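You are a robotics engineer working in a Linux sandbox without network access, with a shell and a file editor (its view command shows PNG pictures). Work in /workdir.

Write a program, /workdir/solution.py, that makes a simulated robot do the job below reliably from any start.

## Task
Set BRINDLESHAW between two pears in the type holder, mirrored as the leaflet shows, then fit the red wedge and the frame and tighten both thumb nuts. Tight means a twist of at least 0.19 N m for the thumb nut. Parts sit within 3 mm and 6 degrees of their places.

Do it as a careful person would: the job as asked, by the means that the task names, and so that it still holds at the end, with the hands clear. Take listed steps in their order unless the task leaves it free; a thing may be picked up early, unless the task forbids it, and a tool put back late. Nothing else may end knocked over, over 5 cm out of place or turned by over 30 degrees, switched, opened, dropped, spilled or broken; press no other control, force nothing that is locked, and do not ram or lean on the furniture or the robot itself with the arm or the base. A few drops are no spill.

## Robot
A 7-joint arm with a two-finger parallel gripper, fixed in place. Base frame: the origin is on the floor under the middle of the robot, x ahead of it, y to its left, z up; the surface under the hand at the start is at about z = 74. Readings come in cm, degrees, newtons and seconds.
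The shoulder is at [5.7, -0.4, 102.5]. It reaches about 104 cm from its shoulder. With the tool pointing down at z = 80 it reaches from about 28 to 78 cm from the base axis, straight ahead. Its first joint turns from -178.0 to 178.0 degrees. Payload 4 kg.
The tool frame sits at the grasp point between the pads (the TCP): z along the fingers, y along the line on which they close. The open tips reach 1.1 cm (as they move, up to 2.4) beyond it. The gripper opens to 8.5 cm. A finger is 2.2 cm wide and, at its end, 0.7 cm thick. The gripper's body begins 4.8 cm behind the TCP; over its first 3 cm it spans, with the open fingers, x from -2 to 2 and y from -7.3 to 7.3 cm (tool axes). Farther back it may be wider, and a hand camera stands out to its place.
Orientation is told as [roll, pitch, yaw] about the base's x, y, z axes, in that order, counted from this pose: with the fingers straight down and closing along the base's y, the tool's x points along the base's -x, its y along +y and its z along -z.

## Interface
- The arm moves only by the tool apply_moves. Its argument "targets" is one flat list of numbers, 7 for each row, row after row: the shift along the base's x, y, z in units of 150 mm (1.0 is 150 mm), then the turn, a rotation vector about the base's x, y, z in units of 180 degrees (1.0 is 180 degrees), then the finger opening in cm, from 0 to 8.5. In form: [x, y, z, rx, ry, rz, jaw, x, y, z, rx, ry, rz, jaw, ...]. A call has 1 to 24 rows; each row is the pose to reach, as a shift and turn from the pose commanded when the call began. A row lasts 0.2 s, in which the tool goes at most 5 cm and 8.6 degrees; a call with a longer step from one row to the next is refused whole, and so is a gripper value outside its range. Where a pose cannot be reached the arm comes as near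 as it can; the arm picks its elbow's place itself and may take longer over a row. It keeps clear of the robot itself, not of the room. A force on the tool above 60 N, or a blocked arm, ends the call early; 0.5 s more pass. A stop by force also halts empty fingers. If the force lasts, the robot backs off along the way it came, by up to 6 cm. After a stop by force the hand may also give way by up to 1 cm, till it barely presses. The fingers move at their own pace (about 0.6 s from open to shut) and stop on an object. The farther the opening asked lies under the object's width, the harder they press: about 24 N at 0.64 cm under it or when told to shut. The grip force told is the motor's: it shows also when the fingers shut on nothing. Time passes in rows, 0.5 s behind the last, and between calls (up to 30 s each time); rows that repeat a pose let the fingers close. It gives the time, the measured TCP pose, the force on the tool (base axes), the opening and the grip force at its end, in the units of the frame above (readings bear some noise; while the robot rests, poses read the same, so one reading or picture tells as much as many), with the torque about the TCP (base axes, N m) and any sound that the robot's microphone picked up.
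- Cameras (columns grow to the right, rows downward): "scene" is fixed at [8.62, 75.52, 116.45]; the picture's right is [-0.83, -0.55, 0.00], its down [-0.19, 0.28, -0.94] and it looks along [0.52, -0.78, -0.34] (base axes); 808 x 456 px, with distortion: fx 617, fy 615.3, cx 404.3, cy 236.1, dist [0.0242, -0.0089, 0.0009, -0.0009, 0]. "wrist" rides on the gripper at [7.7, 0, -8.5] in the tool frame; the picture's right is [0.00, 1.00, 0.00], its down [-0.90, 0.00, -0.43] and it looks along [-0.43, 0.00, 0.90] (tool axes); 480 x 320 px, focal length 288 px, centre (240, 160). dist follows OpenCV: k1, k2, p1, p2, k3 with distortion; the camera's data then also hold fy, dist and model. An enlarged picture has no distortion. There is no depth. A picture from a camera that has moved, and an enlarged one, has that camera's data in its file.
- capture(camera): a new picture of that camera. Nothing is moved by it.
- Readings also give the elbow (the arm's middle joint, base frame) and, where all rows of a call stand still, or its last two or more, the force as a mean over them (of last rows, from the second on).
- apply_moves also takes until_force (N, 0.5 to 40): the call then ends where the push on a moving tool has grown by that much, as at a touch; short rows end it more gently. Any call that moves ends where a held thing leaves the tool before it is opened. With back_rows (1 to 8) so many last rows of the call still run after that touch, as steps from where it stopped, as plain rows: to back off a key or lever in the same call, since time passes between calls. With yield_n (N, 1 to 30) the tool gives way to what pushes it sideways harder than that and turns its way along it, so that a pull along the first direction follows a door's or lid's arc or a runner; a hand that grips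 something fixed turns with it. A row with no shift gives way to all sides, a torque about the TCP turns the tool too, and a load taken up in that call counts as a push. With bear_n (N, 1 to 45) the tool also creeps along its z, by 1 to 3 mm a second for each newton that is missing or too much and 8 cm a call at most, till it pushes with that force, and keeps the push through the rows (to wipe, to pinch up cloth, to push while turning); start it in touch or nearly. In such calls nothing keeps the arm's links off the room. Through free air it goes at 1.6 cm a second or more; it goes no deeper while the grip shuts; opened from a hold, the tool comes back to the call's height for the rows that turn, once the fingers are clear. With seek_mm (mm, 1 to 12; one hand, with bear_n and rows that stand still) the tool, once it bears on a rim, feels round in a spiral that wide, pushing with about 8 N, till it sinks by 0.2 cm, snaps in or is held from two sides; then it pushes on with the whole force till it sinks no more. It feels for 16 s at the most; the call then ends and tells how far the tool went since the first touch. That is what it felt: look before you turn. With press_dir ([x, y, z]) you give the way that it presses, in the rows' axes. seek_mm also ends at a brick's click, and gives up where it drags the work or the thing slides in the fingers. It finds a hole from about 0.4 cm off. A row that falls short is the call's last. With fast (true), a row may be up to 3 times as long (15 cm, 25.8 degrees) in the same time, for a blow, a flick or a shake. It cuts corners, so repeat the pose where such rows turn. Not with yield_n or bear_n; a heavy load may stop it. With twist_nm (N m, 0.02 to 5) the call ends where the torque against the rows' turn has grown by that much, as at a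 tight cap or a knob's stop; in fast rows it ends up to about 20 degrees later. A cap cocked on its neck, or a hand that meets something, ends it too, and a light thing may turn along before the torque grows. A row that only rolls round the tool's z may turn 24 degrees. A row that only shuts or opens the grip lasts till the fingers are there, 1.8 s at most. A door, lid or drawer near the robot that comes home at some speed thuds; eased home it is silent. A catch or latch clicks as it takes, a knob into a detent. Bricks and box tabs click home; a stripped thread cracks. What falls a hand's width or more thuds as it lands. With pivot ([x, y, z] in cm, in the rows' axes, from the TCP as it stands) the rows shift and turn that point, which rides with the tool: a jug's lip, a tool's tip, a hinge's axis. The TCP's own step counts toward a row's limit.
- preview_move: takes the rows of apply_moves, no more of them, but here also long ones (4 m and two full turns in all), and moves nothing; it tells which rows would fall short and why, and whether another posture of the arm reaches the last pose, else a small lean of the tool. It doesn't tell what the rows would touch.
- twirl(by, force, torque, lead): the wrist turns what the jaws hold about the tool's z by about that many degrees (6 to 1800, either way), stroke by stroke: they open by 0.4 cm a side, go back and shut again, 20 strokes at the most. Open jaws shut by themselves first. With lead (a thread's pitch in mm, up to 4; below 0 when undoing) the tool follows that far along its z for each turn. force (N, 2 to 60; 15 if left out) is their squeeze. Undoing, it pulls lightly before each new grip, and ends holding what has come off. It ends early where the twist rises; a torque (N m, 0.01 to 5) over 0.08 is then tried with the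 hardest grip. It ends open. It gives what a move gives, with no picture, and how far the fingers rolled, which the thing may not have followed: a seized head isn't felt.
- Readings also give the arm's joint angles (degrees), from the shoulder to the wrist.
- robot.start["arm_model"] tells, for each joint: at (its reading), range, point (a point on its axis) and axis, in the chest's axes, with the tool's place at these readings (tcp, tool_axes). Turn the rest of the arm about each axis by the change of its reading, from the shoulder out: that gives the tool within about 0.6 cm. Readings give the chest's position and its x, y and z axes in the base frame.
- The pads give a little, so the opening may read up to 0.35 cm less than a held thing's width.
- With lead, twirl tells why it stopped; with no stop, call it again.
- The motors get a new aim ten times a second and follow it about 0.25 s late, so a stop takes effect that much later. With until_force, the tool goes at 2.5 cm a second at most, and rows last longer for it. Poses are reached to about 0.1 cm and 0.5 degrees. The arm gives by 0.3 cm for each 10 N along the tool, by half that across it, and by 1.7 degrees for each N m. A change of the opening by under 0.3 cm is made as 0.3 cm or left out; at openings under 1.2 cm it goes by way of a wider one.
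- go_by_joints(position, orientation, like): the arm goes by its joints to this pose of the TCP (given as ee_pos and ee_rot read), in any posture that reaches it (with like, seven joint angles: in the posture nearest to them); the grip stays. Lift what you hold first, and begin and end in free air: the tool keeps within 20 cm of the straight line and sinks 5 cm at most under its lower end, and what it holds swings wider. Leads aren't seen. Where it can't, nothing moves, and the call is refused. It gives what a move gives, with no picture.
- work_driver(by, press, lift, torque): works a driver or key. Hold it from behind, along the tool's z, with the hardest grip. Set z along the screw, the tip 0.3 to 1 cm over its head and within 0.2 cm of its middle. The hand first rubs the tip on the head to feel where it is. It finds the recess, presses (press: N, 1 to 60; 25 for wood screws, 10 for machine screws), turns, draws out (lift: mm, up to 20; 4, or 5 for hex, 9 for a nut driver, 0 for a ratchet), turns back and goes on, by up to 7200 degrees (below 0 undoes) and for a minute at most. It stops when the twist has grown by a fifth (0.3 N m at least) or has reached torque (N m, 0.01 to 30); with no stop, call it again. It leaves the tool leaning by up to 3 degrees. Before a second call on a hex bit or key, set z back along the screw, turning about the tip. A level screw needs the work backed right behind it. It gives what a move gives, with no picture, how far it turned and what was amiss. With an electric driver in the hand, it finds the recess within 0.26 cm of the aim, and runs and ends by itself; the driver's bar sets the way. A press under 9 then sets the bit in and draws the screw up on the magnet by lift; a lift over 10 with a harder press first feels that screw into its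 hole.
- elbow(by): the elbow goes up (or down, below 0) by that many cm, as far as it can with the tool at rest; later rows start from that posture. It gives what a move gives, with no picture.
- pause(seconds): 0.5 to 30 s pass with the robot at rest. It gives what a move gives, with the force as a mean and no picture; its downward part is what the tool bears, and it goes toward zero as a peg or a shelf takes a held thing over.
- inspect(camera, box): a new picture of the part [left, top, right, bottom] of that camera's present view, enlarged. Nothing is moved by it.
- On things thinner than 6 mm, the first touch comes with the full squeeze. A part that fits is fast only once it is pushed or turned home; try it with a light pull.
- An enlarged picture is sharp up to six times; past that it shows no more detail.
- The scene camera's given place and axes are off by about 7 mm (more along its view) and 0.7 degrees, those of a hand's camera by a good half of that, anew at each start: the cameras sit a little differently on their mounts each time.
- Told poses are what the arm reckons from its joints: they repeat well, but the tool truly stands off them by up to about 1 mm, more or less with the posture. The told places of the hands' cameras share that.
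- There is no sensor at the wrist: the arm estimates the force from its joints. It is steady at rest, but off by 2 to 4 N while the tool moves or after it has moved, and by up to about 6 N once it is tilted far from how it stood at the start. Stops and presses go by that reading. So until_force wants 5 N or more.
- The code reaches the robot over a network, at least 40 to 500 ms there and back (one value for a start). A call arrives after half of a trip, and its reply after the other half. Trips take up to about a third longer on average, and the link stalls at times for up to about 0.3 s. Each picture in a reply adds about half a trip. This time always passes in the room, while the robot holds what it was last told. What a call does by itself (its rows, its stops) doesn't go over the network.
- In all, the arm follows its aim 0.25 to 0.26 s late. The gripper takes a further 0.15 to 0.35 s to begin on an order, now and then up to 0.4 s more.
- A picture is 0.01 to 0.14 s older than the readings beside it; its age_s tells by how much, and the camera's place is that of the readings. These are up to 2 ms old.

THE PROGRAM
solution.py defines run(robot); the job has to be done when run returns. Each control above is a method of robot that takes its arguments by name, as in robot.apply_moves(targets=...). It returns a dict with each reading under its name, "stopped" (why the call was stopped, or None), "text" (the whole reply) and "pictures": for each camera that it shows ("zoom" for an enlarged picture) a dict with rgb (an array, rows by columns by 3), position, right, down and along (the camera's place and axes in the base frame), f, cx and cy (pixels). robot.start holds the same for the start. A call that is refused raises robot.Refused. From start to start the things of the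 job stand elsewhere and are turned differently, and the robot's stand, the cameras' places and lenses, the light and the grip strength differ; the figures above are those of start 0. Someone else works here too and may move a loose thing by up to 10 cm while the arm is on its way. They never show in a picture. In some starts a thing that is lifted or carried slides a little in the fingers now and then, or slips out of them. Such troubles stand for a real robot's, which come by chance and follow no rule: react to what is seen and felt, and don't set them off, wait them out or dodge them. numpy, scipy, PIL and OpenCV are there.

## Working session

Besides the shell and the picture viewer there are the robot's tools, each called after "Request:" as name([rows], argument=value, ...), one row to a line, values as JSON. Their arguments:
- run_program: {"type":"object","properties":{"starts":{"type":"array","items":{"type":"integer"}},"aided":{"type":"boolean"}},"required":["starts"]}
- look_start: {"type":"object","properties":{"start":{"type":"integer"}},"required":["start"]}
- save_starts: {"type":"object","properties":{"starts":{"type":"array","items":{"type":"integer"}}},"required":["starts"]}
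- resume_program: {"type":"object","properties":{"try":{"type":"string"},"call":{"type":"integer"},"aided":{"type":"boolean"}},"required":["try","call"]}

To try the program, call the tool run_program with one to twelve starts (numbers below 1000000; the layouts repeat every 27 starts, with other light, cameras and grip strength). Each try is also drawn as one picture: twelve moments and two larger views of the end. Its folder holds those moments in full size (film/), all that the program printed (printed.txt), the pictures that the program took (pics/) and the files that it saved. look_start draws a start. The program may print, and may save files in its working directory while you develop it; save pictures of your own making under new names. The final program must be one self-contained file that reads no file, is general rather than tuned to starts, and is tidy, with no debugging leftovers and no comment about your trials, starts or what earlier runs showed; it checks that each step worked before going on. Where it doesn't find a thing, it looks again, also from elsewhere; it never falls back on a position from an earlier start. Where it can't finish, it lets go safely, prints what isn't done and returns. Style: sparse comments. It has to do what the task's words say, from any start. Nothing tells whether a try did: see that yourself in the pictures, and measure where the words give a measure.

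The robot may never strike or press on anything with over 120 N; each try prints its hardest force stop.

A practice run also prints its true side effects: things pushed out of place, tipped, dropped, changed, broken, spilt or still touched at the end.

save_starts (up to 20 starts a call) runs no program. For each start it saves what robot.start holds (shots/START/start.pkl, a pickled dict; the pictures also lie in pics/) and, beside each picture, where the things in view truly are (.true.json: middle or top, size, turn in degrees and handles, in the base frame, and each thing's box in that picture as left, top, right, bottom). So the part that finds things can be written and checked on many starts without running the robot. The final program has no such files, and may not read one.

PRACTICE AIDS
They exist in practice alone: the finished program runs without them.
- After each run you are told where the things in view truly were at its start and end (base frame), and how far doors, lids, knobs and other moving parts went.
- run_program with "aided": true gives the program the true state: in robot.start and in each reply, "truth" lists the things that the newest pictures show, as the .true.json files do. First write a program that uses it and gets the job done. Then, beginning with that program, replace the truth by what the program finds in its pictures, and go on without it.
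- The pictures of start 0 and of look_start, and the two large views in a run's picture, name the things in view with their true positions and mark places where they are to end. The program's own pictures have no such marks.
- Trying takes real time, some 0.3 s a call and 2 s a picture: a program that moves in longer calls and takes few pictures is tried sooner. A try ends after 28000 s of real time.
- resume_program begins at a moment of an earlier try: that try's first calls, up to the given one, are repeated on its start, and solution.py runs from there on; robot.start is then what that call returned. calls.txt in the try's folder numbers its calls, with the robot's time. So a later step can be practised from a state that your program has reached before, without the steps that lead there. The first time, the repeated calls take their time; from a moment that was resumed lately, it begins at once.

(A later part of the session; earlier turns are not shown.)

```bash
cd /workdir && grep -n "least_squares" part1.py part2.py solution.py; wc -l part1.py part2.py solution.py; head -30 part1.py; cat build.py
```

```text
part1.py:14:from scipy.optimize import least_squares
solution.py:14:from scipy.optimize import least_squares
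   789 part1.py
   778 part2.py
  1582 solution.py
  3149 total
"""Sets a mirrored line of foil type, wedges it, fits the frame and tightens its nuts.

Units are cm and degrees. Poses are 4x4 matrices in the base frame. A part's origin is the
middle of its foot, with x along the line of type and z up. The hand's origin is the TCP, with
z up when the fingers point down, y along their closing line and the camera on the -x side.
"""
import collections
import contextlib
import itertools

import cv2
import numpy as np
from scipy.ndimage import gaussian_filter1d
from scipy.optimize import least_squares
from scipy.spatial.transform import Rotation

LINE = ["*", *"BRINDLESHAW", "*", "wedge"]  # from the holder's right end; * is a pear
ORDER = [*LINE, "frame", "nut", "nut"]

PLATE_SIZE = (31.6, 4.6)
PLATE_HEIGHT = 2.6
BASE_HALF = (17.5, 4.2)
SLOT_END = 10.45
SLOT_DEPTH = 0.6
WINDOW_SIZE = (20.92, 2.1)
STUD_PLACE = 14.0
TRAY_FLOOR = 0.4
REST_HEIGHT = 1.4
TABLE_GUESS = 74.0

import sys,re
final='--final' in sys.argv
s=''.join(open(f).read() for f in ('part1.py','part2.py')).replace('#FACES#\n',open('faces.txt').read())
if final:
    s=''.join(l for l in s.splitlines(True) if not l.rstrip().endswith('#DBG'))
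else:
    s=s.replace("print('DBG ","dbg('")
    s+='''

def dbg(*a):
    with open('log.txt','a') as f: print(*a,file=f)
'''
open('solution.py','w').write(s)
```

```bash
cd /workdir && sed -i '/from scipy.optimize import least_squares/d' part1.py && python3 build.py --final && python3 -c "import solution" && (python3 -m pyflakes solution.py 2>&1 | head); cp solution.py tmp/final_v2.py; sed -n 1,420p solution.py | cut -c1-140
```

```text
python3.13: No module named pyflakes
"""Sets a mirrored line of foil type, wedges it, fits the frame and tightens its nuts.

Units are cm and degrees. Poses are 4x4 matrices in the base frame. A part's origin is the
middle of its foot, with x along the line of type and z up. The hand's origin is the TCP, with
z up when the fingers point down, y along their closing line and the camera on the -x side.
"""
import collections
import contextlib
import itertools

import cv2
import numpy as np
from scipy.ndimage import gaussian_filter1d
from scipy.spatial.transform import Rotation

LINE = ["*", *"BRINDLESHAW", "*", "wedge"]  # from the holder's right end; * is a pear
ORDER = [*LINE, "frame", "nut", "nut"]

PLATE_SIZE = (31.6, 4.6)
PLATE_HEIGHT = 2.6
BASE_HALF = (17.5, 4.2)
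SLOT_END = 10.45
SLOT_DEPTH = 0.6
WINDOW_SIZE = (20.92, 2.1)
STUD_PLACE = 14.0
TRAY_FLOOR = 0.4
REST_HEIGHT = 1.4
TABLE_GUESS = 74.0

PAD_HALF = 1.1
CAMERA_TILT = 25.5
CAMERA_PLACE = (-7.69, 0.0, 8.42)
PICTURE_SIZE = np.array([480, 320])
FOCAL = 288.0
FRAME_VIEW = (100, 0, 380, 187)

# Width of each sort, and the outline of its face as seen from above, in 0.01 mm.
FACES = {
    "*": (1.37, "-63,807 -61,590 -191,472 -334,127 -467,-67 -534,-232 -561,-370 -489,-589 "
                "-376,-696 -165,-806 163,-808 375,-697 488,-594 564,-366 518,-177 465,-66 323,148 "
                "238,374 184,474 62,595 63,809"),
    "A": (1.67, "-187,734 -719,-733 -399,-733 -275,-361 212,-359 268,-360 397,-732 717,-733 "
                "183,733 / -2,459 198,-121 -201,-120"),
    "B": (1.55, "-446,631 -515,559 -561,454 -568,290 -510,156 -426,82 -337,43 -504,-19 -584,-97 "
                "-628,-172 -651,-276 -648,-384 -622,-476 -565,-571 -443,-666 -256,-724 -2,-734 "
                "651,-734 652,733 572,734 -145,732 -329,693 / -329,-239 -295,-167 -231,-123 "
                "-125,-92 333,-92 332,-494 -100,-492 -202,-477 -273,-440 -319,-373 -329,-316 / "
                "334,492 333,147 -71,148 -184,180 -245,256 -244,393 -169,470 -51,492"),
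    "D": (1.55, "-429,569 -524,468 -581,366 -625,256 -652,85 -649,-99 -620,-247 -567,-384 "
                "-473,-525 -307,-652 -103,-721 108,-732 653,-732 654,733 118,735 -94,718 -291,658 "
                "/ 337,484 337,-485 23,-480 -59,-461 -150,-416 -238,-331 -307,-202 -340,7 "
                "-307,218 -235,345 -118,437 36,479"),
    "E": (1.44, "-557,733 -555,483 281,484 281,134 -494,135 -494,-116 282,-115 279,-482 -598,-481 "
                "-599,-733 601,-733 599,733"),
    "H": (1.50, "-626,734 -626,-731 -307,-732 -309,-109 310,-109 308,-733 628,-731 628,733 "
                "308,734 310,155 -308,156 -306,735"),
    "I": (0.90, "-160,734 -158,-732 159,-731 160,734"),
    "L": (1.34, "550,735 227,735 230,-485 -547,-482 -549,-731 548,-732"),
    "M": (1.73, "-745,733 -749,-610 -746,-736 -456,-736 -458,339 -116,-738 120,-734 461,352 "
                "457,-735 747,-736 746,732 325,733 -1,-301 -324,734"),
    "N": (1.50, "-629,733 -627,-734 -258,-733 344,339 341,-734 625,-732 627,732 267,732 -346,-353 "
                "-339,732"),
    "O": (1.72, "-188,741 -350,693 -489,611 -593,504 -670,372 -711,256 -742,81 -736,-97 -712,-241 "
                "-657,-384 -589,-494 -485,-602 -345,-686 -187,-739 5,-755 147,-745 278,-716 "
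                "396,-666 504,-591 601,-488 672,-361 724,-200 743,26 728,176 700,299 656,405 "
                "600,498 505,600 345,697 170,745 -27,757 / -48,502 130,488 271,419 372,285 "
                "419,104 415,-130 350,-310 275,-401 184,-465 34,-503 -152,-482 -297,-388 "
                "-382,-240 -416,-44 -402,171 -329,350 -205,459"),
    "R": (1.60, "677,734 -183,732 -372,679 -512,581 -578,462 -599,370 -606,271 -587,155 -544,64 "
                "-468,-34 -293,-129 -683,-732 -322,-733 15,-182 358,-182 356,-734 679,-733 / "
                "359,483 359,68 -140,73 -230,132 -274,200 -284,275 -277,349 -247,411 -167,465 "
                "-57,483"),
    "S": (1.52, "-304,726 -430,669 -513,597 -562,511 -606,377 -297,336 -254,434 -186,491 -97,519 "
                "44,525 150,505 226,463 264,385 252,300 216,250 130,200 -357,85 -525,-9 -597,-107 "
                "-638,-230 -636,-392 -600,-498 -546,-584 -437,-668 -313,-718 -158,-750 161,-750 "
                "382,-688 501,-606 584,-507 649,-343 337,-289 292,-399 214,-469 102,-505 -29,-510 "
                "-145,-502 -249,-468 -312,-409 -332,-319 -310,-237 -212,-162 287,-43 462,49 "
                "540,160 574,289 569,418 538,519 479,603 385,676 228,738 -63,761"),
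    "T": (1.50, "630,735 -628,733 -627,483 -157,484 -161,-734 163,-734 161,483 631,481"),
    "W": (2.25, "-1001,734 -623,-731 -250,-731 1,354 252,-731 625,-731 1002,733 678,734 428,-384 "
                "174,734 -182,734 -436,-376 -678,734"),
}

BRIGHT = (0.5, 0.5, 0.0)
PALE = (0.0, 0.0, 1.0)
DARK = (0.0, 0.0, -1.0)
RED = (0.7, -1.4, 0.7)
BLUE = (-0.6, 0.0, 1.0)
WARM = (1.0, 0.0, -1.0)
COLD = (-1.0, 0.0, 1.0)
YELLOW = (-1.0, 2.0, -1.0)


class Trouble(Exception):
    """A step went wrong and may be tried again."""


class Unreachable(Trouble):
    """No grasp of a part is within reach."""


class Stuck(Exception):
    """The job cannot go on."""


def pose(x=0.0, y=0.0, z=0.0, yaw=0.0, pitch=0.0, roll=0.0):
    T = np.eye(4)
    T[:3, :3] = Rotation.from_euler("ZYX", [yaw, pitch, roll], degrees=True).as_matrix()
    T[:3, 3] = x, y, z
    return T


def numbers(T):
    """x, y, z, yaw, pitch and roll of a pose."""
    yaw = np.arctan2(T[1, 0], T[0, 0])
    pitch = np.arctan2(-T[2, 0], np.hypot(T[0, 0], T[1, 0]))
    return np.r_[T[:3, 3], np.degrees([yaw, pitch, np.arctan2(T[2, 1], T[2, 2])])]


def relative(A, B):
    return np.linalg.inv(A) @ B


def transform(T, points):
    return np.asarray(points, float) @ T[:3, :3].T + T[:3, 3]


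def wrap(angle, period=360):
    return (angle + period / 2) % period - period / 2


def bearing(point):
    return np.degrees(np.arctan2(point[1], point[0]))


def heading(angle):
    return np.array([np.cos(np.radians(angle)), np.sin(np.radians(angle)), 0.0])


def apart(A, B):
    return np.linalg.norm(A[:2, 3] - B[:2, 3])


def lean(T):
    return np.degrees(np.arccos(np.clip(T[2, 2], -1, 1)))


def rectangle(length, width):
    return np.array([[-1, -1], [1, -1], [1, 1], [-1, 1]]) * [length / 2, width / 2]


def circle(radius, sides=40):
    return radius * np.array([heading(a)[:2] for a in np.arange(sides) * 360 / sides])


def raised(polygon, z):
    return np.c_[polygon, np.full(len(polygon), z)]


def segments(corners):
    return list(zip(corners, np.roll(corners, -1, axis=0)))


def edge_points(lines, colour, step):
    """Rows of point, direction and colour mix; the mix is higher to the left of each line."""
    rows = [np.zeros((0, 9))]
    for a, b in lines:
        length = np.linalg.norm(b - a)
        count = max(1, round(length / step))
        points = a + (np.arange(count)[:, None] + 0.5) / count * (b - a)
        rows.append(np.c_[points, np.tile(np.r_[(b - a) / length, colour], (count, 1))])
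    return np.vstack(rows)


class Part:
    """Size and visible edges of a part.

    tips is the fingertips' height over its foot, turn the angle after which it looks the same.
    """

    def __init__(self, name, size, tips, edges, turn=360):
        self.name, self.tips, self.top_edges, self.turn = name, tips, edges, turn
        self.width, self.depth, self.height = size
        self.kind = "sort" if name in FACES else name

    def edges(self, view, T):
        return self.top_edges

    def held(self):
        """The part as seen between the pads."""
        return self

    def face(self):
        """The part as seen when its neighbours hide all but its top."""
        return Part(self.name, (self.width, self.depth, self.height), 0, self.top_edges)

    def top(self, T):
        return transform(T, [0, 0, self.height])

    def box(self, T):
        """The corners of the box that holds it."""
        return transform(T, np.vstack([raised(rectangle(self.width, self.depth), z)
                                       for z in (0, self.height)]))


class Block(Part):
    """A convex part, whose silhouette counts as well."""

    corners = None

    def silhouette(self, view, T):
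        pixels = view.project(transform(T, self.corners)).astype(np.float32)
        return segments(self.corners[cv2.convexHull(pixels, True, True, False)[:, 0]])


class Sort(Block):
    def __init__(self, name):
        width, text = FACES[name]
        self.outline = [np.array([p.split(",") for p in loop.split()], float) / 1000
                     for loop in text.split("/")]
        lines = [line for loop in self.outline for line in segments(raised(loop, 2.3))]
        super().__init__(name, (width, 2.0, 2.3), 0.85, edge_points(lines, BRIGHT, 0.06),
                         180 if name in "HIO" else 360)
        self.corners = np.vstack([raised(rectangle(width, 2.0), z) for z in (0, 2.1)])

    def edges(self, view, T):
        foot = [(a, b) for a, b in self.silhouette(view, T) if a[2] == b[2] == 0]
        return np.vstack([self.top_edges, edge_points(foot, DARK, 0.08)])


class Wedge(Block):
    """From above, its tapered foot hardly shows."""

    FOOT = raised(rectangle(0.6, 1.75), 0)

    def __init__(self, hidden_above=np.inf):
        self.corners = np.vstack([raised(rectangle(1.1, 1.94), 0.5),
                                  raised(rectangle(1.09, 1.98), 2.0)])
        self.hidden_above = hidden_above
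        top = edge_points(segments(self.corners[4:]), (1.3, -0.7, 0), 0.06)
        super().__init__("wedge", (1.1, 2.0, 2.0), 0.85, top, 180)

    def edges(self, view, T):
        outer = self.silhouette(view, T)
        known = {(*a, *b) for a, b in outer}
        inner = [(a, b) for a, b in segments(self.corners[4:]) if (*a, *b) not in known]
        edges = np.vstack([edge_points(outer, RED, 0.06), edge_points(inner, (1, 0, 0), 0.06)])
        return edges[(np.abs(edges[:, 4]) > 0.9) | (edges[:, 2] < self.hidden_above)]

    def held(self):
        return Wedge(hidden_above=self.tips)


class Fallen(Block):
    """A sort or the wedge, any way up on the bare table."""

    def __init__(self, part):
        wedge = part.name == "wedge"
        super().__init__(part.name, (part.width, part.depth, part.height), 0,
                         part.top_edges[:0] if wedge else part.top_edges)
        self.corners = np.vstack([part.corners, Wedge.FOOT]) if wedge else part.corners

    def edges(self, view, T):
        eye = relative(T, view.pose)[:3, 3]
        outline = edge_points(self.silhouette(view, T), WARM, 0.06)
        face_shows = eye[2] > 0.5 * np.linalg.norm(eye)
        return np.vstack([outline, self.top_edges]) if face_shows else outline


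class Frame(Part):
    def __init__(self):
        outer = segments(raised(rectangle(*PLATE_SIZE), 0.6))
        window = segments(raised(rectangle(*WINDOW_SIZE)[::-1], 0.6))
        holes = [line for x in (-STUD_PLACE, STUD_PLACE)
                 for line in segments(raised(circle(0.365, 20)[::-1] + [x, 0], 0.6))]
        edges = np.vstack([edge_points(outer[::2] + window[::2], BLUE, 0.25),
                           edge_points(outer[1::2] + window[1::2] + holes, BLUE, 0.1)])
        super().__init__("frame", (*PLATE_SIZE, 0.6), 0.1, edges, 180)

    def edges(self, view, T):
        """Its outline from any side: where a wall shows, that is the wall's foot."""
        edges, eye = self.top_edges.copy(), relative(T, view.pose)[:3, 3]
        edges[np.cross(edges[:, 3:6], eye - edges[:, :3])[:, 2] < 0, 2] = 0
        edges[:, 6:] = COLD
        return edges

    def held(self):
        return self.face()


def make_parts():
    parts = {part.name: part for part in [*map(Sort, FACES), Wedge(), Frame()]}
    plate = segments(raised(rectangle(*PLATE_SIZE), 0))
    edges = np.vstack([edge_points(plate[::2], PALE, 0.25), edge_points(plate[1::2], PALE, 0.1)])
    parts["holder"] = Part("holder", (*PLATE_SIZE, 0), 0, edges, 180)
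    rings = segments(raised(circle(1.205, 72), 1.0)) + segments(raised(circle(0.33)[::-1], 1.0))
    parts["nut"] = Part("nut", (2.55, 2.55, 1.0), 0.25, edge_points(rings, BRIGHT, 1), 0)
    return parts


PARTS = make_parts()


def place_in_slot(index):
    """A piece's pose relative to the holder; the slot's play is shared out along the line."""
    widths = [PARTS[name].width for name in LINE[:index + 1]]
    play = 0.2 if LINE[index] == "wedge" else 0.07 + 0.006 * index
    return pose(SLOT_END - sum(widths) + widths[-1] / 2 - play, 0, -SLOT_DEPTH)


def line_of_faces():
    rows = []
    for index, name in enumerate(LINE[:-1]):
        edges = PARTS[name].top_edges[::2]
        rows.append(np.c_[transform(place_in_slot(index), edges[:, :3]), edges[:, 3:]])
    return Part("line", (2 * SLOT_END, 2.0, 1.7), 0, np.vstack(rows))


class View:
    """A hand-camera picture. mount is the camera's true pose relative to its told one."""

    def __init__(self, picture, mount, tint=1.0):
        self.rgb = np.float32(picture["rgb"]) / np.float32(tint)
        self.focal = picture["f"]
        self.centre = np.array([picture["cx"], picture["cy"]]) - 0.5
        self.told = np.eye(4)
        axes = np.array([picture["right"], picture["down"], picture["along"]]).T
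        self.told[:3, :3] = Rotation.from_matrix(axes).as_matrix()
        self.told[:3, 3] = picture["position"]
        self.pose = self.told @ mount

    def project(self, points):
        local = (points - self.pose[:3, 3]) @ self.pose[:3, :3]
        return self.focal * local[..., :2] / np.maximum(local[..., 2:], 0.1) + self.centre

    def shows(self, points):
        pixels = self.project(points)
        return ((pixels > 0) & (pixels < PICTURE_SIZE - 1)).all(-1)

    def on_plane(self, pixels, z):
        rays = np.c_[(np.asarray(pixels) - self.centre) / self.focal, np.ones(len(pixels))]
        rays = rays @ self.pose[:3, :3].T
        return self.pose[:3, 3] + rays * (z - self.pose[2, 3]) / np.minimum(rays[:, 2:], -0.2)

    def sample(self, pixels, rgb=None):
        """Colours at these pixels; NaN outside the picture."""
        pixels = pixels.astype(np.float32)
        return cv2.remap(self.rgb if rgb is None else rgb, pixels[..., 0], pixels[..., 1],
                         cv2.INTER_LINEAR, borderValue=(np.nan,) * 3)


class Plan:
    """A picture redrawn as a map of one level plane."""

    def __init__(self, view, z, cell):
        corners = view.on_plane(rectangle(*PICTURE_SIZE) + PICTURE_SIZE / 2, z)
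        self.z, self.cell, self.origin = z, cell, corners.min(0)[:2]
        columns, rows = (np.ptp(corners, axis=0)[:2] / cell).astype(int) + 1
        grid = self.points(np.stack(np.meshgrid(np.arange(columns), np.arange(rows)), -1))
        shrink = cell * view.focal / np.linalg.norm(corners.mean(0) - view.pose[:3, 3])
        smooth = cv2.GaussianBlur(view.rgb, (0, 0), 0.4 * shrink) if shrink > 1.5 else None
        rgb = view.sample(view.project(grid), smooth)
        self.seen = np.isfinite(rgb[..., 0])
        self.rgb = np.nan_to_num(rgb)

    def points(self, cells):
        xy = self.origin + np.asarray(cells, float) * self.cell
        return np.concatenate([xy, np.full(xy.shape[:-1] + (1,), self.z)], -1)

    def mix(self, colour):
        return self.rgb @ np.float32(colour)

    def disc(self, diameter):
        return cv2.getStructuringElement(cv2.MORPH_ELLIPSE, (int(diameter / self.cell) | 1,) * 2)

    def white(self, blur, contrast):
        """Where it is colourless and this much brighter than the grey table."""
        rgb = cv2.GaussianBlur(self.rgb, (0, 0), blur / self.cell)
        low = rgb.min(-1)
        grey = low > 0.84 * rgb.max(-1)
        white = np.uint8(grey & (low > contrast * np.median(low[grey] if grey.any() else low)))
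        return cv2.morphologyEx(white, cv2.MORPH_OPEN, self.disc(0.5))

    def boxes(self, mask):
        """Middle, yaw of the long side, length and width of each blob."""
        found = []
        for contour in cv2.findContours(mask.astype(np.uint8), cv2.RETR_EXTERNAL,
                                        cv2.CHAIN_APPROX_SIMPLE)[0]:
            middle, (a, b), angle = cv2.minAreaRect(contour)
            found.append((self.points(middle), angle if a > b else angle + 90,
                          (max(a, b) + 1) * self.cell, (min(a, b) + 1) * self.cell))
        return found


class Match:
    """Where a picture shows the edges of a part, looked for within reach of pose T."""

    def __init__(self, view, part, T, reach):
        edges = part.edges(view, T)
        points = transform(T, edges[:, :3])
        pixels = view.project(points)
        along = view.project(points + 0.01 * edges[:, 3:6] @ T[:3, :3].T) - pixels
        normals = np.c_[-along[:, 1], along[:, 0]]
        normals /= np.linalg.norm(normals, axis=1, keepdims=True) + 1e-9
        scale = view.focal / np.linalg.norm(points - view.pose[:3, 3], axis=1)
        inside = ((pixels > 4) & (pixels < PICTURE_SIZE - 5)).all(1)
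        span = max(3, int(reach * np.median(scale[inside]))) if inside.any() else 3
        steps = np.arange(-span, span + 0.1, 0.5)
        colours = view.sample(pixels[:, None] + steps[:, None] * normals[:, None])
        profile = (colours * edges[:, None, 6:]).sum(-1)
        fall = np.nan_to_num(-2 * gaussian_filter1d(profile, 1.8, 1, order=1, mode="nearest"))
        peaks = (fall[:, 1:-1] >= fall[:, :-2]) & (fall[:, 1:-1] > fall[:, 2:])
        best = (peaks * fall[:, 1:-1] * (1 - 0.5 * (steps[1:-1] / span) ** 2)).argmax(1)
        rows = np.arange(len(edges))
        before, peak, after = (fall[rows, best + k] for k in range(3))
        offset = steps[best + 1] + 0.25 * (before - after) / np.minimum(before - 2 * peak + after,
                                                                        -1e-6)
        good = inside & peaks[rows, best] & (peak > 4)
        self.view, self.visible = view, inside.sum()
        self.points, self.normals, self.scale = edges[good, :3], normals[good], scale[good]
```

```bash
cd /workdir && sed -n 420,810p solution.py
```

```text
        self.points, self.normals, self.scale = edges[good, :3], normals[good], scale[good]
        self.pixels = pixels[good] + offset[good, None] * self.normals

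    def errors(self, T, spread=0.0):
        """Distances from the edges seen, in cm. spread is how far, in pixels, they bleed out."""
        off = self.view.project(transform(T, self.points)) - self.pixels
        return ((off * self.normals).sum(1) + spread) / self.scale


def agreement(matches, T, spread, tolerance=0.02):
    """The share of the part's edges in view that lie where pose T puts them."""
    close = sum((np.abs(m.errors(T, spread)) < np.maximum(tolerance, 0.8 / m.scale)).sum()
                for m in matches)
    return close / max(20, sum(m.visible for m in matches))


def solve(errors, x, scale):
    """Robust least squares for unknowns that are about 1 in size and likely near 0."""
    for _ in range(6):
        now = errors(x)
        slope = np.stack([(errors(x + 1e-3 * e) - now) / 1e-3 for e in np.eye(len(x))], 1)
        weighted = slope.T / (scale ** 2 + now ** 2)
        x = x - np.linalg.solve(weighted @ slope + np.eye(len(x)), weighted @ now + x)
    return x


def fit(views, part, guess, slack, reach):
    """The pose near guess that suits the pictures best, and how well it does.

    slack tells how far x, y, z, yaw, pitch and roll may be off.
    """
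    x, T = np.zeros(7), guess
    reaches = [reach]
    while reaches[-1] > 0.07:
        reaches.append(0.6 * reaches[-1])
    for reach in reaches + reaches[-1:]:
        matches = [Match(view, part, T, reach) for view in views]

        def errors(x):
            moved = guess @ pose(*x[:6] * slack)
            return np.concatenate([m.errors(moved, 0.3 * x[6]) for m in matches])

        x = solve(errors, x, max(0.012, 0.25 * reach))
        T = guess @ pose(*x[:6] * slack)
    return T, agreement(matches, T, 0.3 * x[6])


def calibrate(views, holder):
    """The camera's true mount and the holder's pose, from views of the holder."""
    slack = np.array([0.5, 0.5, 0.5, 0.6, 0.6, 0.6, 1, 1, 1, 2, 0.3])
    x = np.zeros(len(slack))

    def apply(x):
        values = x * slack
        mount = pose(*values[:6])
        for view in views:
            view.pose = view.told @ mount
        return mount, holder @ pose(*values[6:10]), values[10]

    for reach in (1.0, 0.7, 0.5, 0.3, 0.15, 0.1):
        T = apply(x)[1]
        matches = [Match(view, PARTS["holder"], T, reach) for view in views]

        def errors(x):
            state = apply(x)[1:]
            return np.concatenate([m.errors(*state) for m in matches])

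        x = solve(errors, x, 0.25 * reach)
    mount, T, spread = apply(x)
    return mount, T, agreement(matches, T, spread, 0.06)


class Reader:
    """Tells sorts by their faces, at any turn."""

    CELL, HALF, PLAY = 0.07, 19, 4

    def __init__(self):
        side, fine = 2 * self.HALF + 1, 4
        self.labels, faces, masks = [], [], []

        def draw(loops, yaw):
            canvas = np.zeros((side * fine,) * 2, np.uint8)
            turn = pose(yaw=yaw)[:2, :2].T * fine / self.CELL
            cv2.fillPoly(canvas, [np.round(loop @ turn + (side * fine - 1) / 2).astype(np.int32)
                                  for loop in loops], 255)
            return cv2.resize(canvas, (side, side), interpolation=cv2.INTER_AREA) / 255

        for name in FACES:
            part = PARTS[name]
            for yaw in range(0, part.turn, 5):
                mask = draw([rectangle(part.width - 0.1, 1.8)], yaw).ravel() > 0.5
                face = cv2.GaussianBlur(draw(part.outline, yaw), (0, 0), 0.7).ravel()
                face = (face - face[mask].mean()) * mask
                self.labels.append((name, yaw))
                faces.append(face / np.linalg.norm(face))
                masks.append(mask)
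        self.faces, self.masks = np.float32(faces).T, np.float32(masks).T

    def read(self, plan, light, middle):
        """Name, pose and likeness of the face about this point."""
        cell = (middle[:2] - plan.origin) / plan.cell
        side = 2 * self.HALF + 1
        patch = cv2.getRectSubPix(light, (side + 2 * self.PLAY,) * 2, tuple(cell))
        windows = np.lib.stride_tricks.sliding_window_view(patch - patch.mean(), (side, side))
        windows = windows.reshape(-1, side * side)
        spread = windows ** 2 @ self.masks - (windows @ self.masks) ** 2 / self.masks.sum(0)
        likeness = windows @ self.faces / np.sqrt(np.maximum(spread, 0) + 1e4)
        window, label = np.unravel_index(likeness.argmax(), likeness.shape)
        row, column = divmod(window, 2 * self.PLAY + 1)
        x, y, z = plan.points(cell + [column - self.PLAY, row - self.PLAY])
        name, yaw = self.labels[label]
        return name, pose(x, y, z - PARTS[name].height, yaw), float(likeness.max())

    def find(self, view, floor):
        plan = Plan(view, floor + PARTS["*"].height, self.CELL)
        light = plan.mix(BRIGHT)
        strokes = cv2.morphologyEx(light, cv2.MORPH_TOPHAT, plan.disc(1.6))
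        near = cv2.dilate(strokes, plan.disc(1.0))
        red, green, blue = np.moveaxis(plan.rgb, -1, 0)
        yellow = (blue < 0.92 * light) & (green > 0.82 * red)
        mask = np.uint8((strokes > np.maximum(40, 0.6 * near)) & yellow)
        joined = cv2.morphologyEx(mask, cv2.MORPH_CLOSE, plan.disc(0.5))
        middles = {(*middle.round(1),) for middle, _, length, width
                   in plan.boxes(mask) + plan.boxes(joined) if 1.0 < length < 3.2 and width > 0.2}
        readings = [self.read(plan, light, np.array(middle)) for middle in middles]
        found = []
        # One stem of a wider letter may pass for an I.
        for name, T, likeness in sorted(readings, key=lambda r: 0.08 * (r[0] == "I") - r[2]):
            whole = view.shows(raised(circle(1.3, 12) + T[:2, 3], plan.z)).all()
            if likeness > 0.85 and whole and all(apart(T, other) > 1.1 for _, other, _ in found):
                found.append((name, T, likeness))
        return found


def find_wedges(view, floor):
    plan = Plan(view, floor + 1.5, 0.07)
    red = cv2.GaussianBlur(plan.mix(RED), (0, 0), 1)
    return [("wedge", pose(*middle[:2], floor, yaw + 90), 0.8)
            for middle, yaw, length, width in plan.boxes(red > max(25, 0.45 * red.max()))
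            if 1.5 < length < 4 and 0.7 < width < 3]


def colour_mask(plan, kind):
    """Where a map has the colour of sorts, wedges or nuts."""
    rgb = cv2.GaussianBlur(plan.rgb, (0, 0), 1)
    if kind == "nut":
        return plan.white(0.15, 1.45)
    if kind == "sort":
        return np.uint8(rgb @ YELLOW > 0.25 * rgb.mean(-1) + 2)
    red = cv2.morphologyEx(rgb @ RED, cv2.MORPH_OPEN, plan.disc(0.5))
    return np.uint8(red > np.maximum(25, 0.55 * cv2.dilate(red, plan.disc(3))))


def find_fallen(view, floor, kind):
    """Pose on the floor, length and width of each upturned side of a sort, wedge or nut."""
    plan = Plan(view, floor + 1.6, 0.07)
    mask = cv2.morphologyEx(colour_mask(plan, kind), cv2.MORPH_OPEN, plan.disc(0.5))
    shortest, widest = (2.2, 1.9) if kind == "nut" else (1.7, 3)
    grid = raised(np.mgrid[-3:4, -3:4].reshape(2, -1).T / 9, 1.6)
    found = []
    for middle, yaw, length, width in plan.boxes(mask):
        T = pose(*middle[:2], floor, yaw)
        green = view.sample(view.project(transform(T, grid * [length, width, 1]))[None])[0, :, 1]
        lettered = kind == "sort" and not np.percentile(green, 5) > 0.5 * np.median(green)
        if shortest < length < 3.3 and 0.6 < width < widest and not lettered:
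            found.append((T, length, width))
    return found


def find_strays(view, floor, kind, others):
    """The same for a piece at any slant: whatever has its colour and is none of the others."""
    plan = Plan(view, floor + 2.5, 0.07)
    mask = colour_mask(plan, kind)
    for name, T in others:
        corners = view.on_plane(view.project(PARTS[name].box(T)), plan.z)[:, :2]
        cv2.fillConvexPoly(mask, cv2.convexHull(np.int32((corners - plan.origin) / plan.cell)), 0)
    mask = cv2.morphologyEx(mask, cv2.MORPH_OPEN, plan.disc(0.2))
    mask = cv2.morphologyEx(mask, cv2.MORPH_CLOSE, plan.disc(0.9))
    return [(pose(*middle[:2], floor, yaw), max(length, 2.0), max(width, 1.4))
            for middle, yaw, length, width in plan.boxes(mask) if 1.1 < length < 3.6]


def resting_pose(views, model, place):
    """Which way up a fallen piece lies at a place whose yaw follows its sides, or None."""
    results = []
    for turn in Rotation.create_group("O").as_matrix():
        T = place.copy()
        T[:3, :3] = place[:3, :3] @ turn
        T = T @ pose(z=-model.height / 2)
        T = lifted(T, place[2, 3] - model.box(T)[:, 2].min())
        T, quality = fit(views, model, T, (0.15, 0.15, 0.15, 2, 2, 2), 0.3)
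        results.append(((quality - 0.4) * sum(len(model.edges(view, T)) for view in views), T))
    score, T = max(results, key=lambda result: result[0])
    return T if score > -100 else None


def find_nuts(view, floor):
    """A nut that lies on something higher than the floor shows it by its size."""
    nut = PARTS["nut"]
    plan = Plan(view, floor + nut.height, 0.07)
    white = plan.rgb.min(-1)
    radius = np.hypot(*np.mgrid[-23:24, -23:24]) * plan.cell
    ring = cv2.GaussianBlur(np.float32((radius > 0.33) & (radius < 1.23)), (0, 0), 1)
    likeness = cv2.matchTemplate(white, ring, cv2.TM_CCOEFF_NORMED)
    likeness *= cv2.matchTemplate(white, ring, cv2.TM_CCOEFF) > 20 * ring.size * ring.var()
    found = []
    for cell in np.argwhere((likeness > 0.74) & (likeness == cv2.dilate(likeness, plan.disc(2)))):
        T = pose(*plan.points(cell[::-1] + 23)[:2], floor)
        sized, quality = fit([view], nut, T, (0.5, 0.5, 3, 0, 0, 0), 0.3)
        off_floor = quality > 0.5 and 0.9 < sized[2, 3] - floor < 5
        found.append(("nut", sized if off_floor else T, float(likeness[tuple(cell)])))
    return found


def find_holders(view, z):
    """Poses of silver plates on a brown base."""
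    holder, plan = PARTS["holder"], Plan(view, z, 0.12)
    image = cv2.GaussianBlur(plan.rgb.min(-1), (0, 0), 1)
    low, high = np.percentile(image[plan.seen], [40, 99])
    base = np.array([[[x, y, 0] for x in range(-14, 15) for y in (-2.9, 2.9)]])
    found = []
    for share in (0.35, 0.55, 0.75):
        for middle, yaw, length, width in plan.boxes(image > low + share * (high - low)):
            if abs(length - holder.width) < 3 and 3.5 < width < 7:
                T, quality = fit([view], holder, pose(*middle, yaw), (1, 1, 1, 2, 0, 0), 1.0)
                red, _, blue = view.sample(view.project(transform(T, base)))[0].T
                brown = np.mean(red - blue > 0.15 * (red + blue)) > 0.5
                if brown and quality > 0.5 and abs(T[2, 3] - z) < 2:
                    found.append((quality, T))
    return [T for _, T in sorted(found, key=lambda result: -result[0])[:1]]


def find_frames(view, floor):
    """The frame may lie flat or lean on something."""
    frame, plan = PARTS["frame"], Plan(view, floor + 0.6, 0.12)
    image = cv2.GaussianBlur(plan.mix(COLD), (0, 0), 1)
    low, high = np.percentile(image[plan.seen], [50, 99.5])
    found = []
    for middle, yaw, length, width in plan.boxes(image > low + 0.25 * (high - low)):
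        if abs(length - frame.width) < 4 and 1.5 < width < 7:
            for roll in (0, 45, -45):
                guess = pose(*middle[:2], floor, yaw, 0, roll)
                T, quality = fit([view], frame, guess, (1, 1, 1, 2, 1, 8), 1.0)
                if quality > 0.5 and abs(T[2, 3] - floor) < 2.5 and lean(T) < 75:
                    found.append(("frame", T if lean(T) > 5 else pose(*numbers(T)[:4]), quality))
    return sorted(found, key=lambda sighting: -sighting[2])[:1]


def clutter(view, middle, points):
    """The share of these points that do not look like the bare ground round middle."""
    ring = middle + raised(np.vstack([circle(radius) for radius in (2.5, 3.5, 4.5)]), 0)
    ground, colours = (np.log(view.sample(view.project(p[None]))[0] + 5) for p in (ring, points))
    return np.mean(np.abs(colours - np.nanmedian(ground, axis=0)).max(1) > 0.6)


def right_way_up(view, part, T):
    """Of a nearly symmetric face's two turns, the one that suits its outline better."""
    face, results = part.face(), []
    for yaw in (0, 180):
        turned = fit([view], face, T @ pose(yaw=yaw), (0.2, 0.2, 0.2, 3, 0.5, 0.5), 0.1)[0]
        errors = Match(view, face, turned, 0.08).errors(turned)
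        results.append((np.minimum(np.abs(errors - np.median(errors)), 0.02).mean(), yaw))
    return T @ pose(yaw=min(results)[1])


def tip_reach(opening):
    """How far the fingertips stand beyond the TCP."""
    return np.sqrt(5.7 ** 2 - (opening / 2 - 0.6) ** 2) - 3.28


class Arm:
    """Straight moves of the hand. aim holds its commanded x, y, z, yaw, pitch and roll."""

    def __init__(self, robot):
        self.robot, self.reading = robot, robot.start
        self.jaw = float(np.clip(self.reading["width"], 0, 8.5))
        self.mount, self.tint = np.eye(4), np.ones(3)
        self.aim = self.measured()
        model = robot.start["arm_model"]
        joints = np.array(model["point"])
        self.shoulder = np.array(self.reading["chest position"]) + [*joints[0, :2], joints[1, 2]]
        self.upper, self.fore = np.linalg.norm(np.diff(joints[[1, 3, 5]], axis=0), axis=1)
        self.wrist = np.linalg.norm(joints[5] - model["tcp"])

    def reaches(self, T):
        """Whether the hand gets there with the elbow up and the wrist bent, but not too far."""
        wrist = transform(T, [0, 0, self.wrist]) - self.shoulder
        distance = np.linalg.norm(wrist)
        at_stop = abs(wrap(numbers(T)[3] - bearing(T[:, 3]))) < 20
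        if at_stop or not 26 < distance < self.upper + self.fore - 1.2:
            return False
        out = wrist / distance
        across = heading(bearing(wrist) - 90)
        along = (self.fore ** 2 - self.upper ** 2 + distance ** 2) / (2 * distance * self.fore)
        forearm = along * out - np.sqrt(1 - along ** 2) * np.cross(across, out)
        return forearm @ T[:3, 2] < 0.42 and np.cross(forearm, T[:3, 2]) @ across > 0.22

    def measured(self):
        """The hand's pose as read; its yaw counts whole turns as the last joint does."""
        place = self.reading["ee_pos"]
        roll, pitch, yaw = self.reading["ee_rot"]
        by_joint = self.reading["joint angles"][6] + 180 + bearing(place)
        return np.r_[place, by_joint + wrap(yaw - by_joint), pitch, roll]

    def hand(self):
        return pose(*self.aim)

    def camera(self):
        axes = np.array([[0, 1, 0, 0], [1, 0, 0, 0], [0, 0, -1, 0], [0, 0, 0, 1]])
        return self.hand() @ pose(*CAMERA_PLACE, pitch=-CAMERA_TILT) @ axes @ self.mount

    def follow(self, path, jaw=None, **options):
        """Runs through these aims. False if a touch, a loss or the arm's reach ended it."""
        self.jaw = self.jaw if jaw is None else float(np.clip(jaw, 0, 8.5))
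        for first in range(0, len(path), 20):
            start, rows = self.hand(), []
            for aim in path[first:first + 20]:
                turn = Rotation.from_matrix(pose(*aim)[:3, :3] @ start[:3, :3].T)
                rows += [*(aim[:3] - start[:3, 3]) / 15, *turn.as_rotvec() / np.pi, self.jaw]
            self.reading = self.robot.apply_moves(targets=[float(v) for v in rows], **options)
            now = self.measured()
            now[3] = aim[3] + wrap(now[3] - aim[3])
            if self.reading["stopped"] or "out of reach" in self.reading["text"]:
                self.aim = now
                return False
            self.aim = aim.copy()
        return True

    def go(self, goal, jaw=None, step=4.0, rest=1, **options):
        change = goal - self.aim
        count = int(max(np.linalg.norm(change[:3]) / step, np.abs(change[3:]).sum() / 8.3)) + 1
        path = [self.aim + change * (k + 1) / count for k in range(count)]
        return self.follow(path + path[-1:] * rest, jaw, **options)

    def adjust(self, T, **options):
        """To pose T, turning the short way."""
        goal = numbers(T)
        goal[3] = self.aim[3] + wrap(goal[3] - self.aim[3])
        return self.go(goal, **options)

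    def shift(self, offset, **options):
        return self.go(self.aim + np.r_[offset, 0, 0, 0], **options)

    def unfold(self):
        """Takes up the posture that the rest reckons with: elbow on top, joints mid-range."""
        try:
            self.reading = self.robot.go_by_joints(position=[45, 0, TABLE_GUESS + 32],
                                                   orientation=[0, 0, 180],
                                                   like=[0, 12, 0, 90, 0, 78, 0])
        except self.robot.Refused:
            self.raise_elbow()
        self.aim = self.measured()

    def is_folded(self):
        _, shoulder, upper, _, fore, wrist, _ = self.reading["joint angles"]
        return abs(upper) > 80 or abs(fore) > 90 or wrist < 0 or shoulder < -30

    def raise_elbow(self):
        if abs(self.reading["joint angles"][2]) > 12:
            self.reading = self.robot.elbow(by=20)

    def set_jaw(self, opening):
        self.follow([self.aim] * 5, opening)
        return self.reading["width"]

    def twirl(self, **options):
        """Screws on with the fingers. True if the twist rose to the torque asked."""
        self.reading = self.robot.twirl(**options)
        self.aim, self.jaw = self.measured(), self.reading["width"]
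        return "torque" in (self.reading["stopped"] or "")

    def picture(self, point=None, span=None):
        """The whole view, or one enlarged about a point so as to be span cm high."""
        if point is None:
            reply = self.robot.capture(camera="wrist")
            return View(reply["pictures"]["wrist"], self.mount, self.tint)
        x, y, depth = transform(np.linalg.inv(self.camera()), point)
        half = PICTURE_SIZE / 2 * np.clip(span * FOCAL / depth / PICTURE_SIZE[1], 1 / 6, 0.95)
        middle = np.clip(PICTURE_SIZE / 2 + FOCAL * np.array([x, y]) / depth,
                         half, PICTURE_SIZE - half)
        return self.enlarged([*middle - half, *middle + half])

    def enlarged(self, box):
        reply = self.robot.inspect(camera="wrist", box=[float(v) for v in box])
        return View(reply["pictures"]["zoom"], self.mount, self.tint)


def unwound(T):
    """The numbers of a hand pose, with the yaw that the last joint allows."""
    aim = numbers(T)
```

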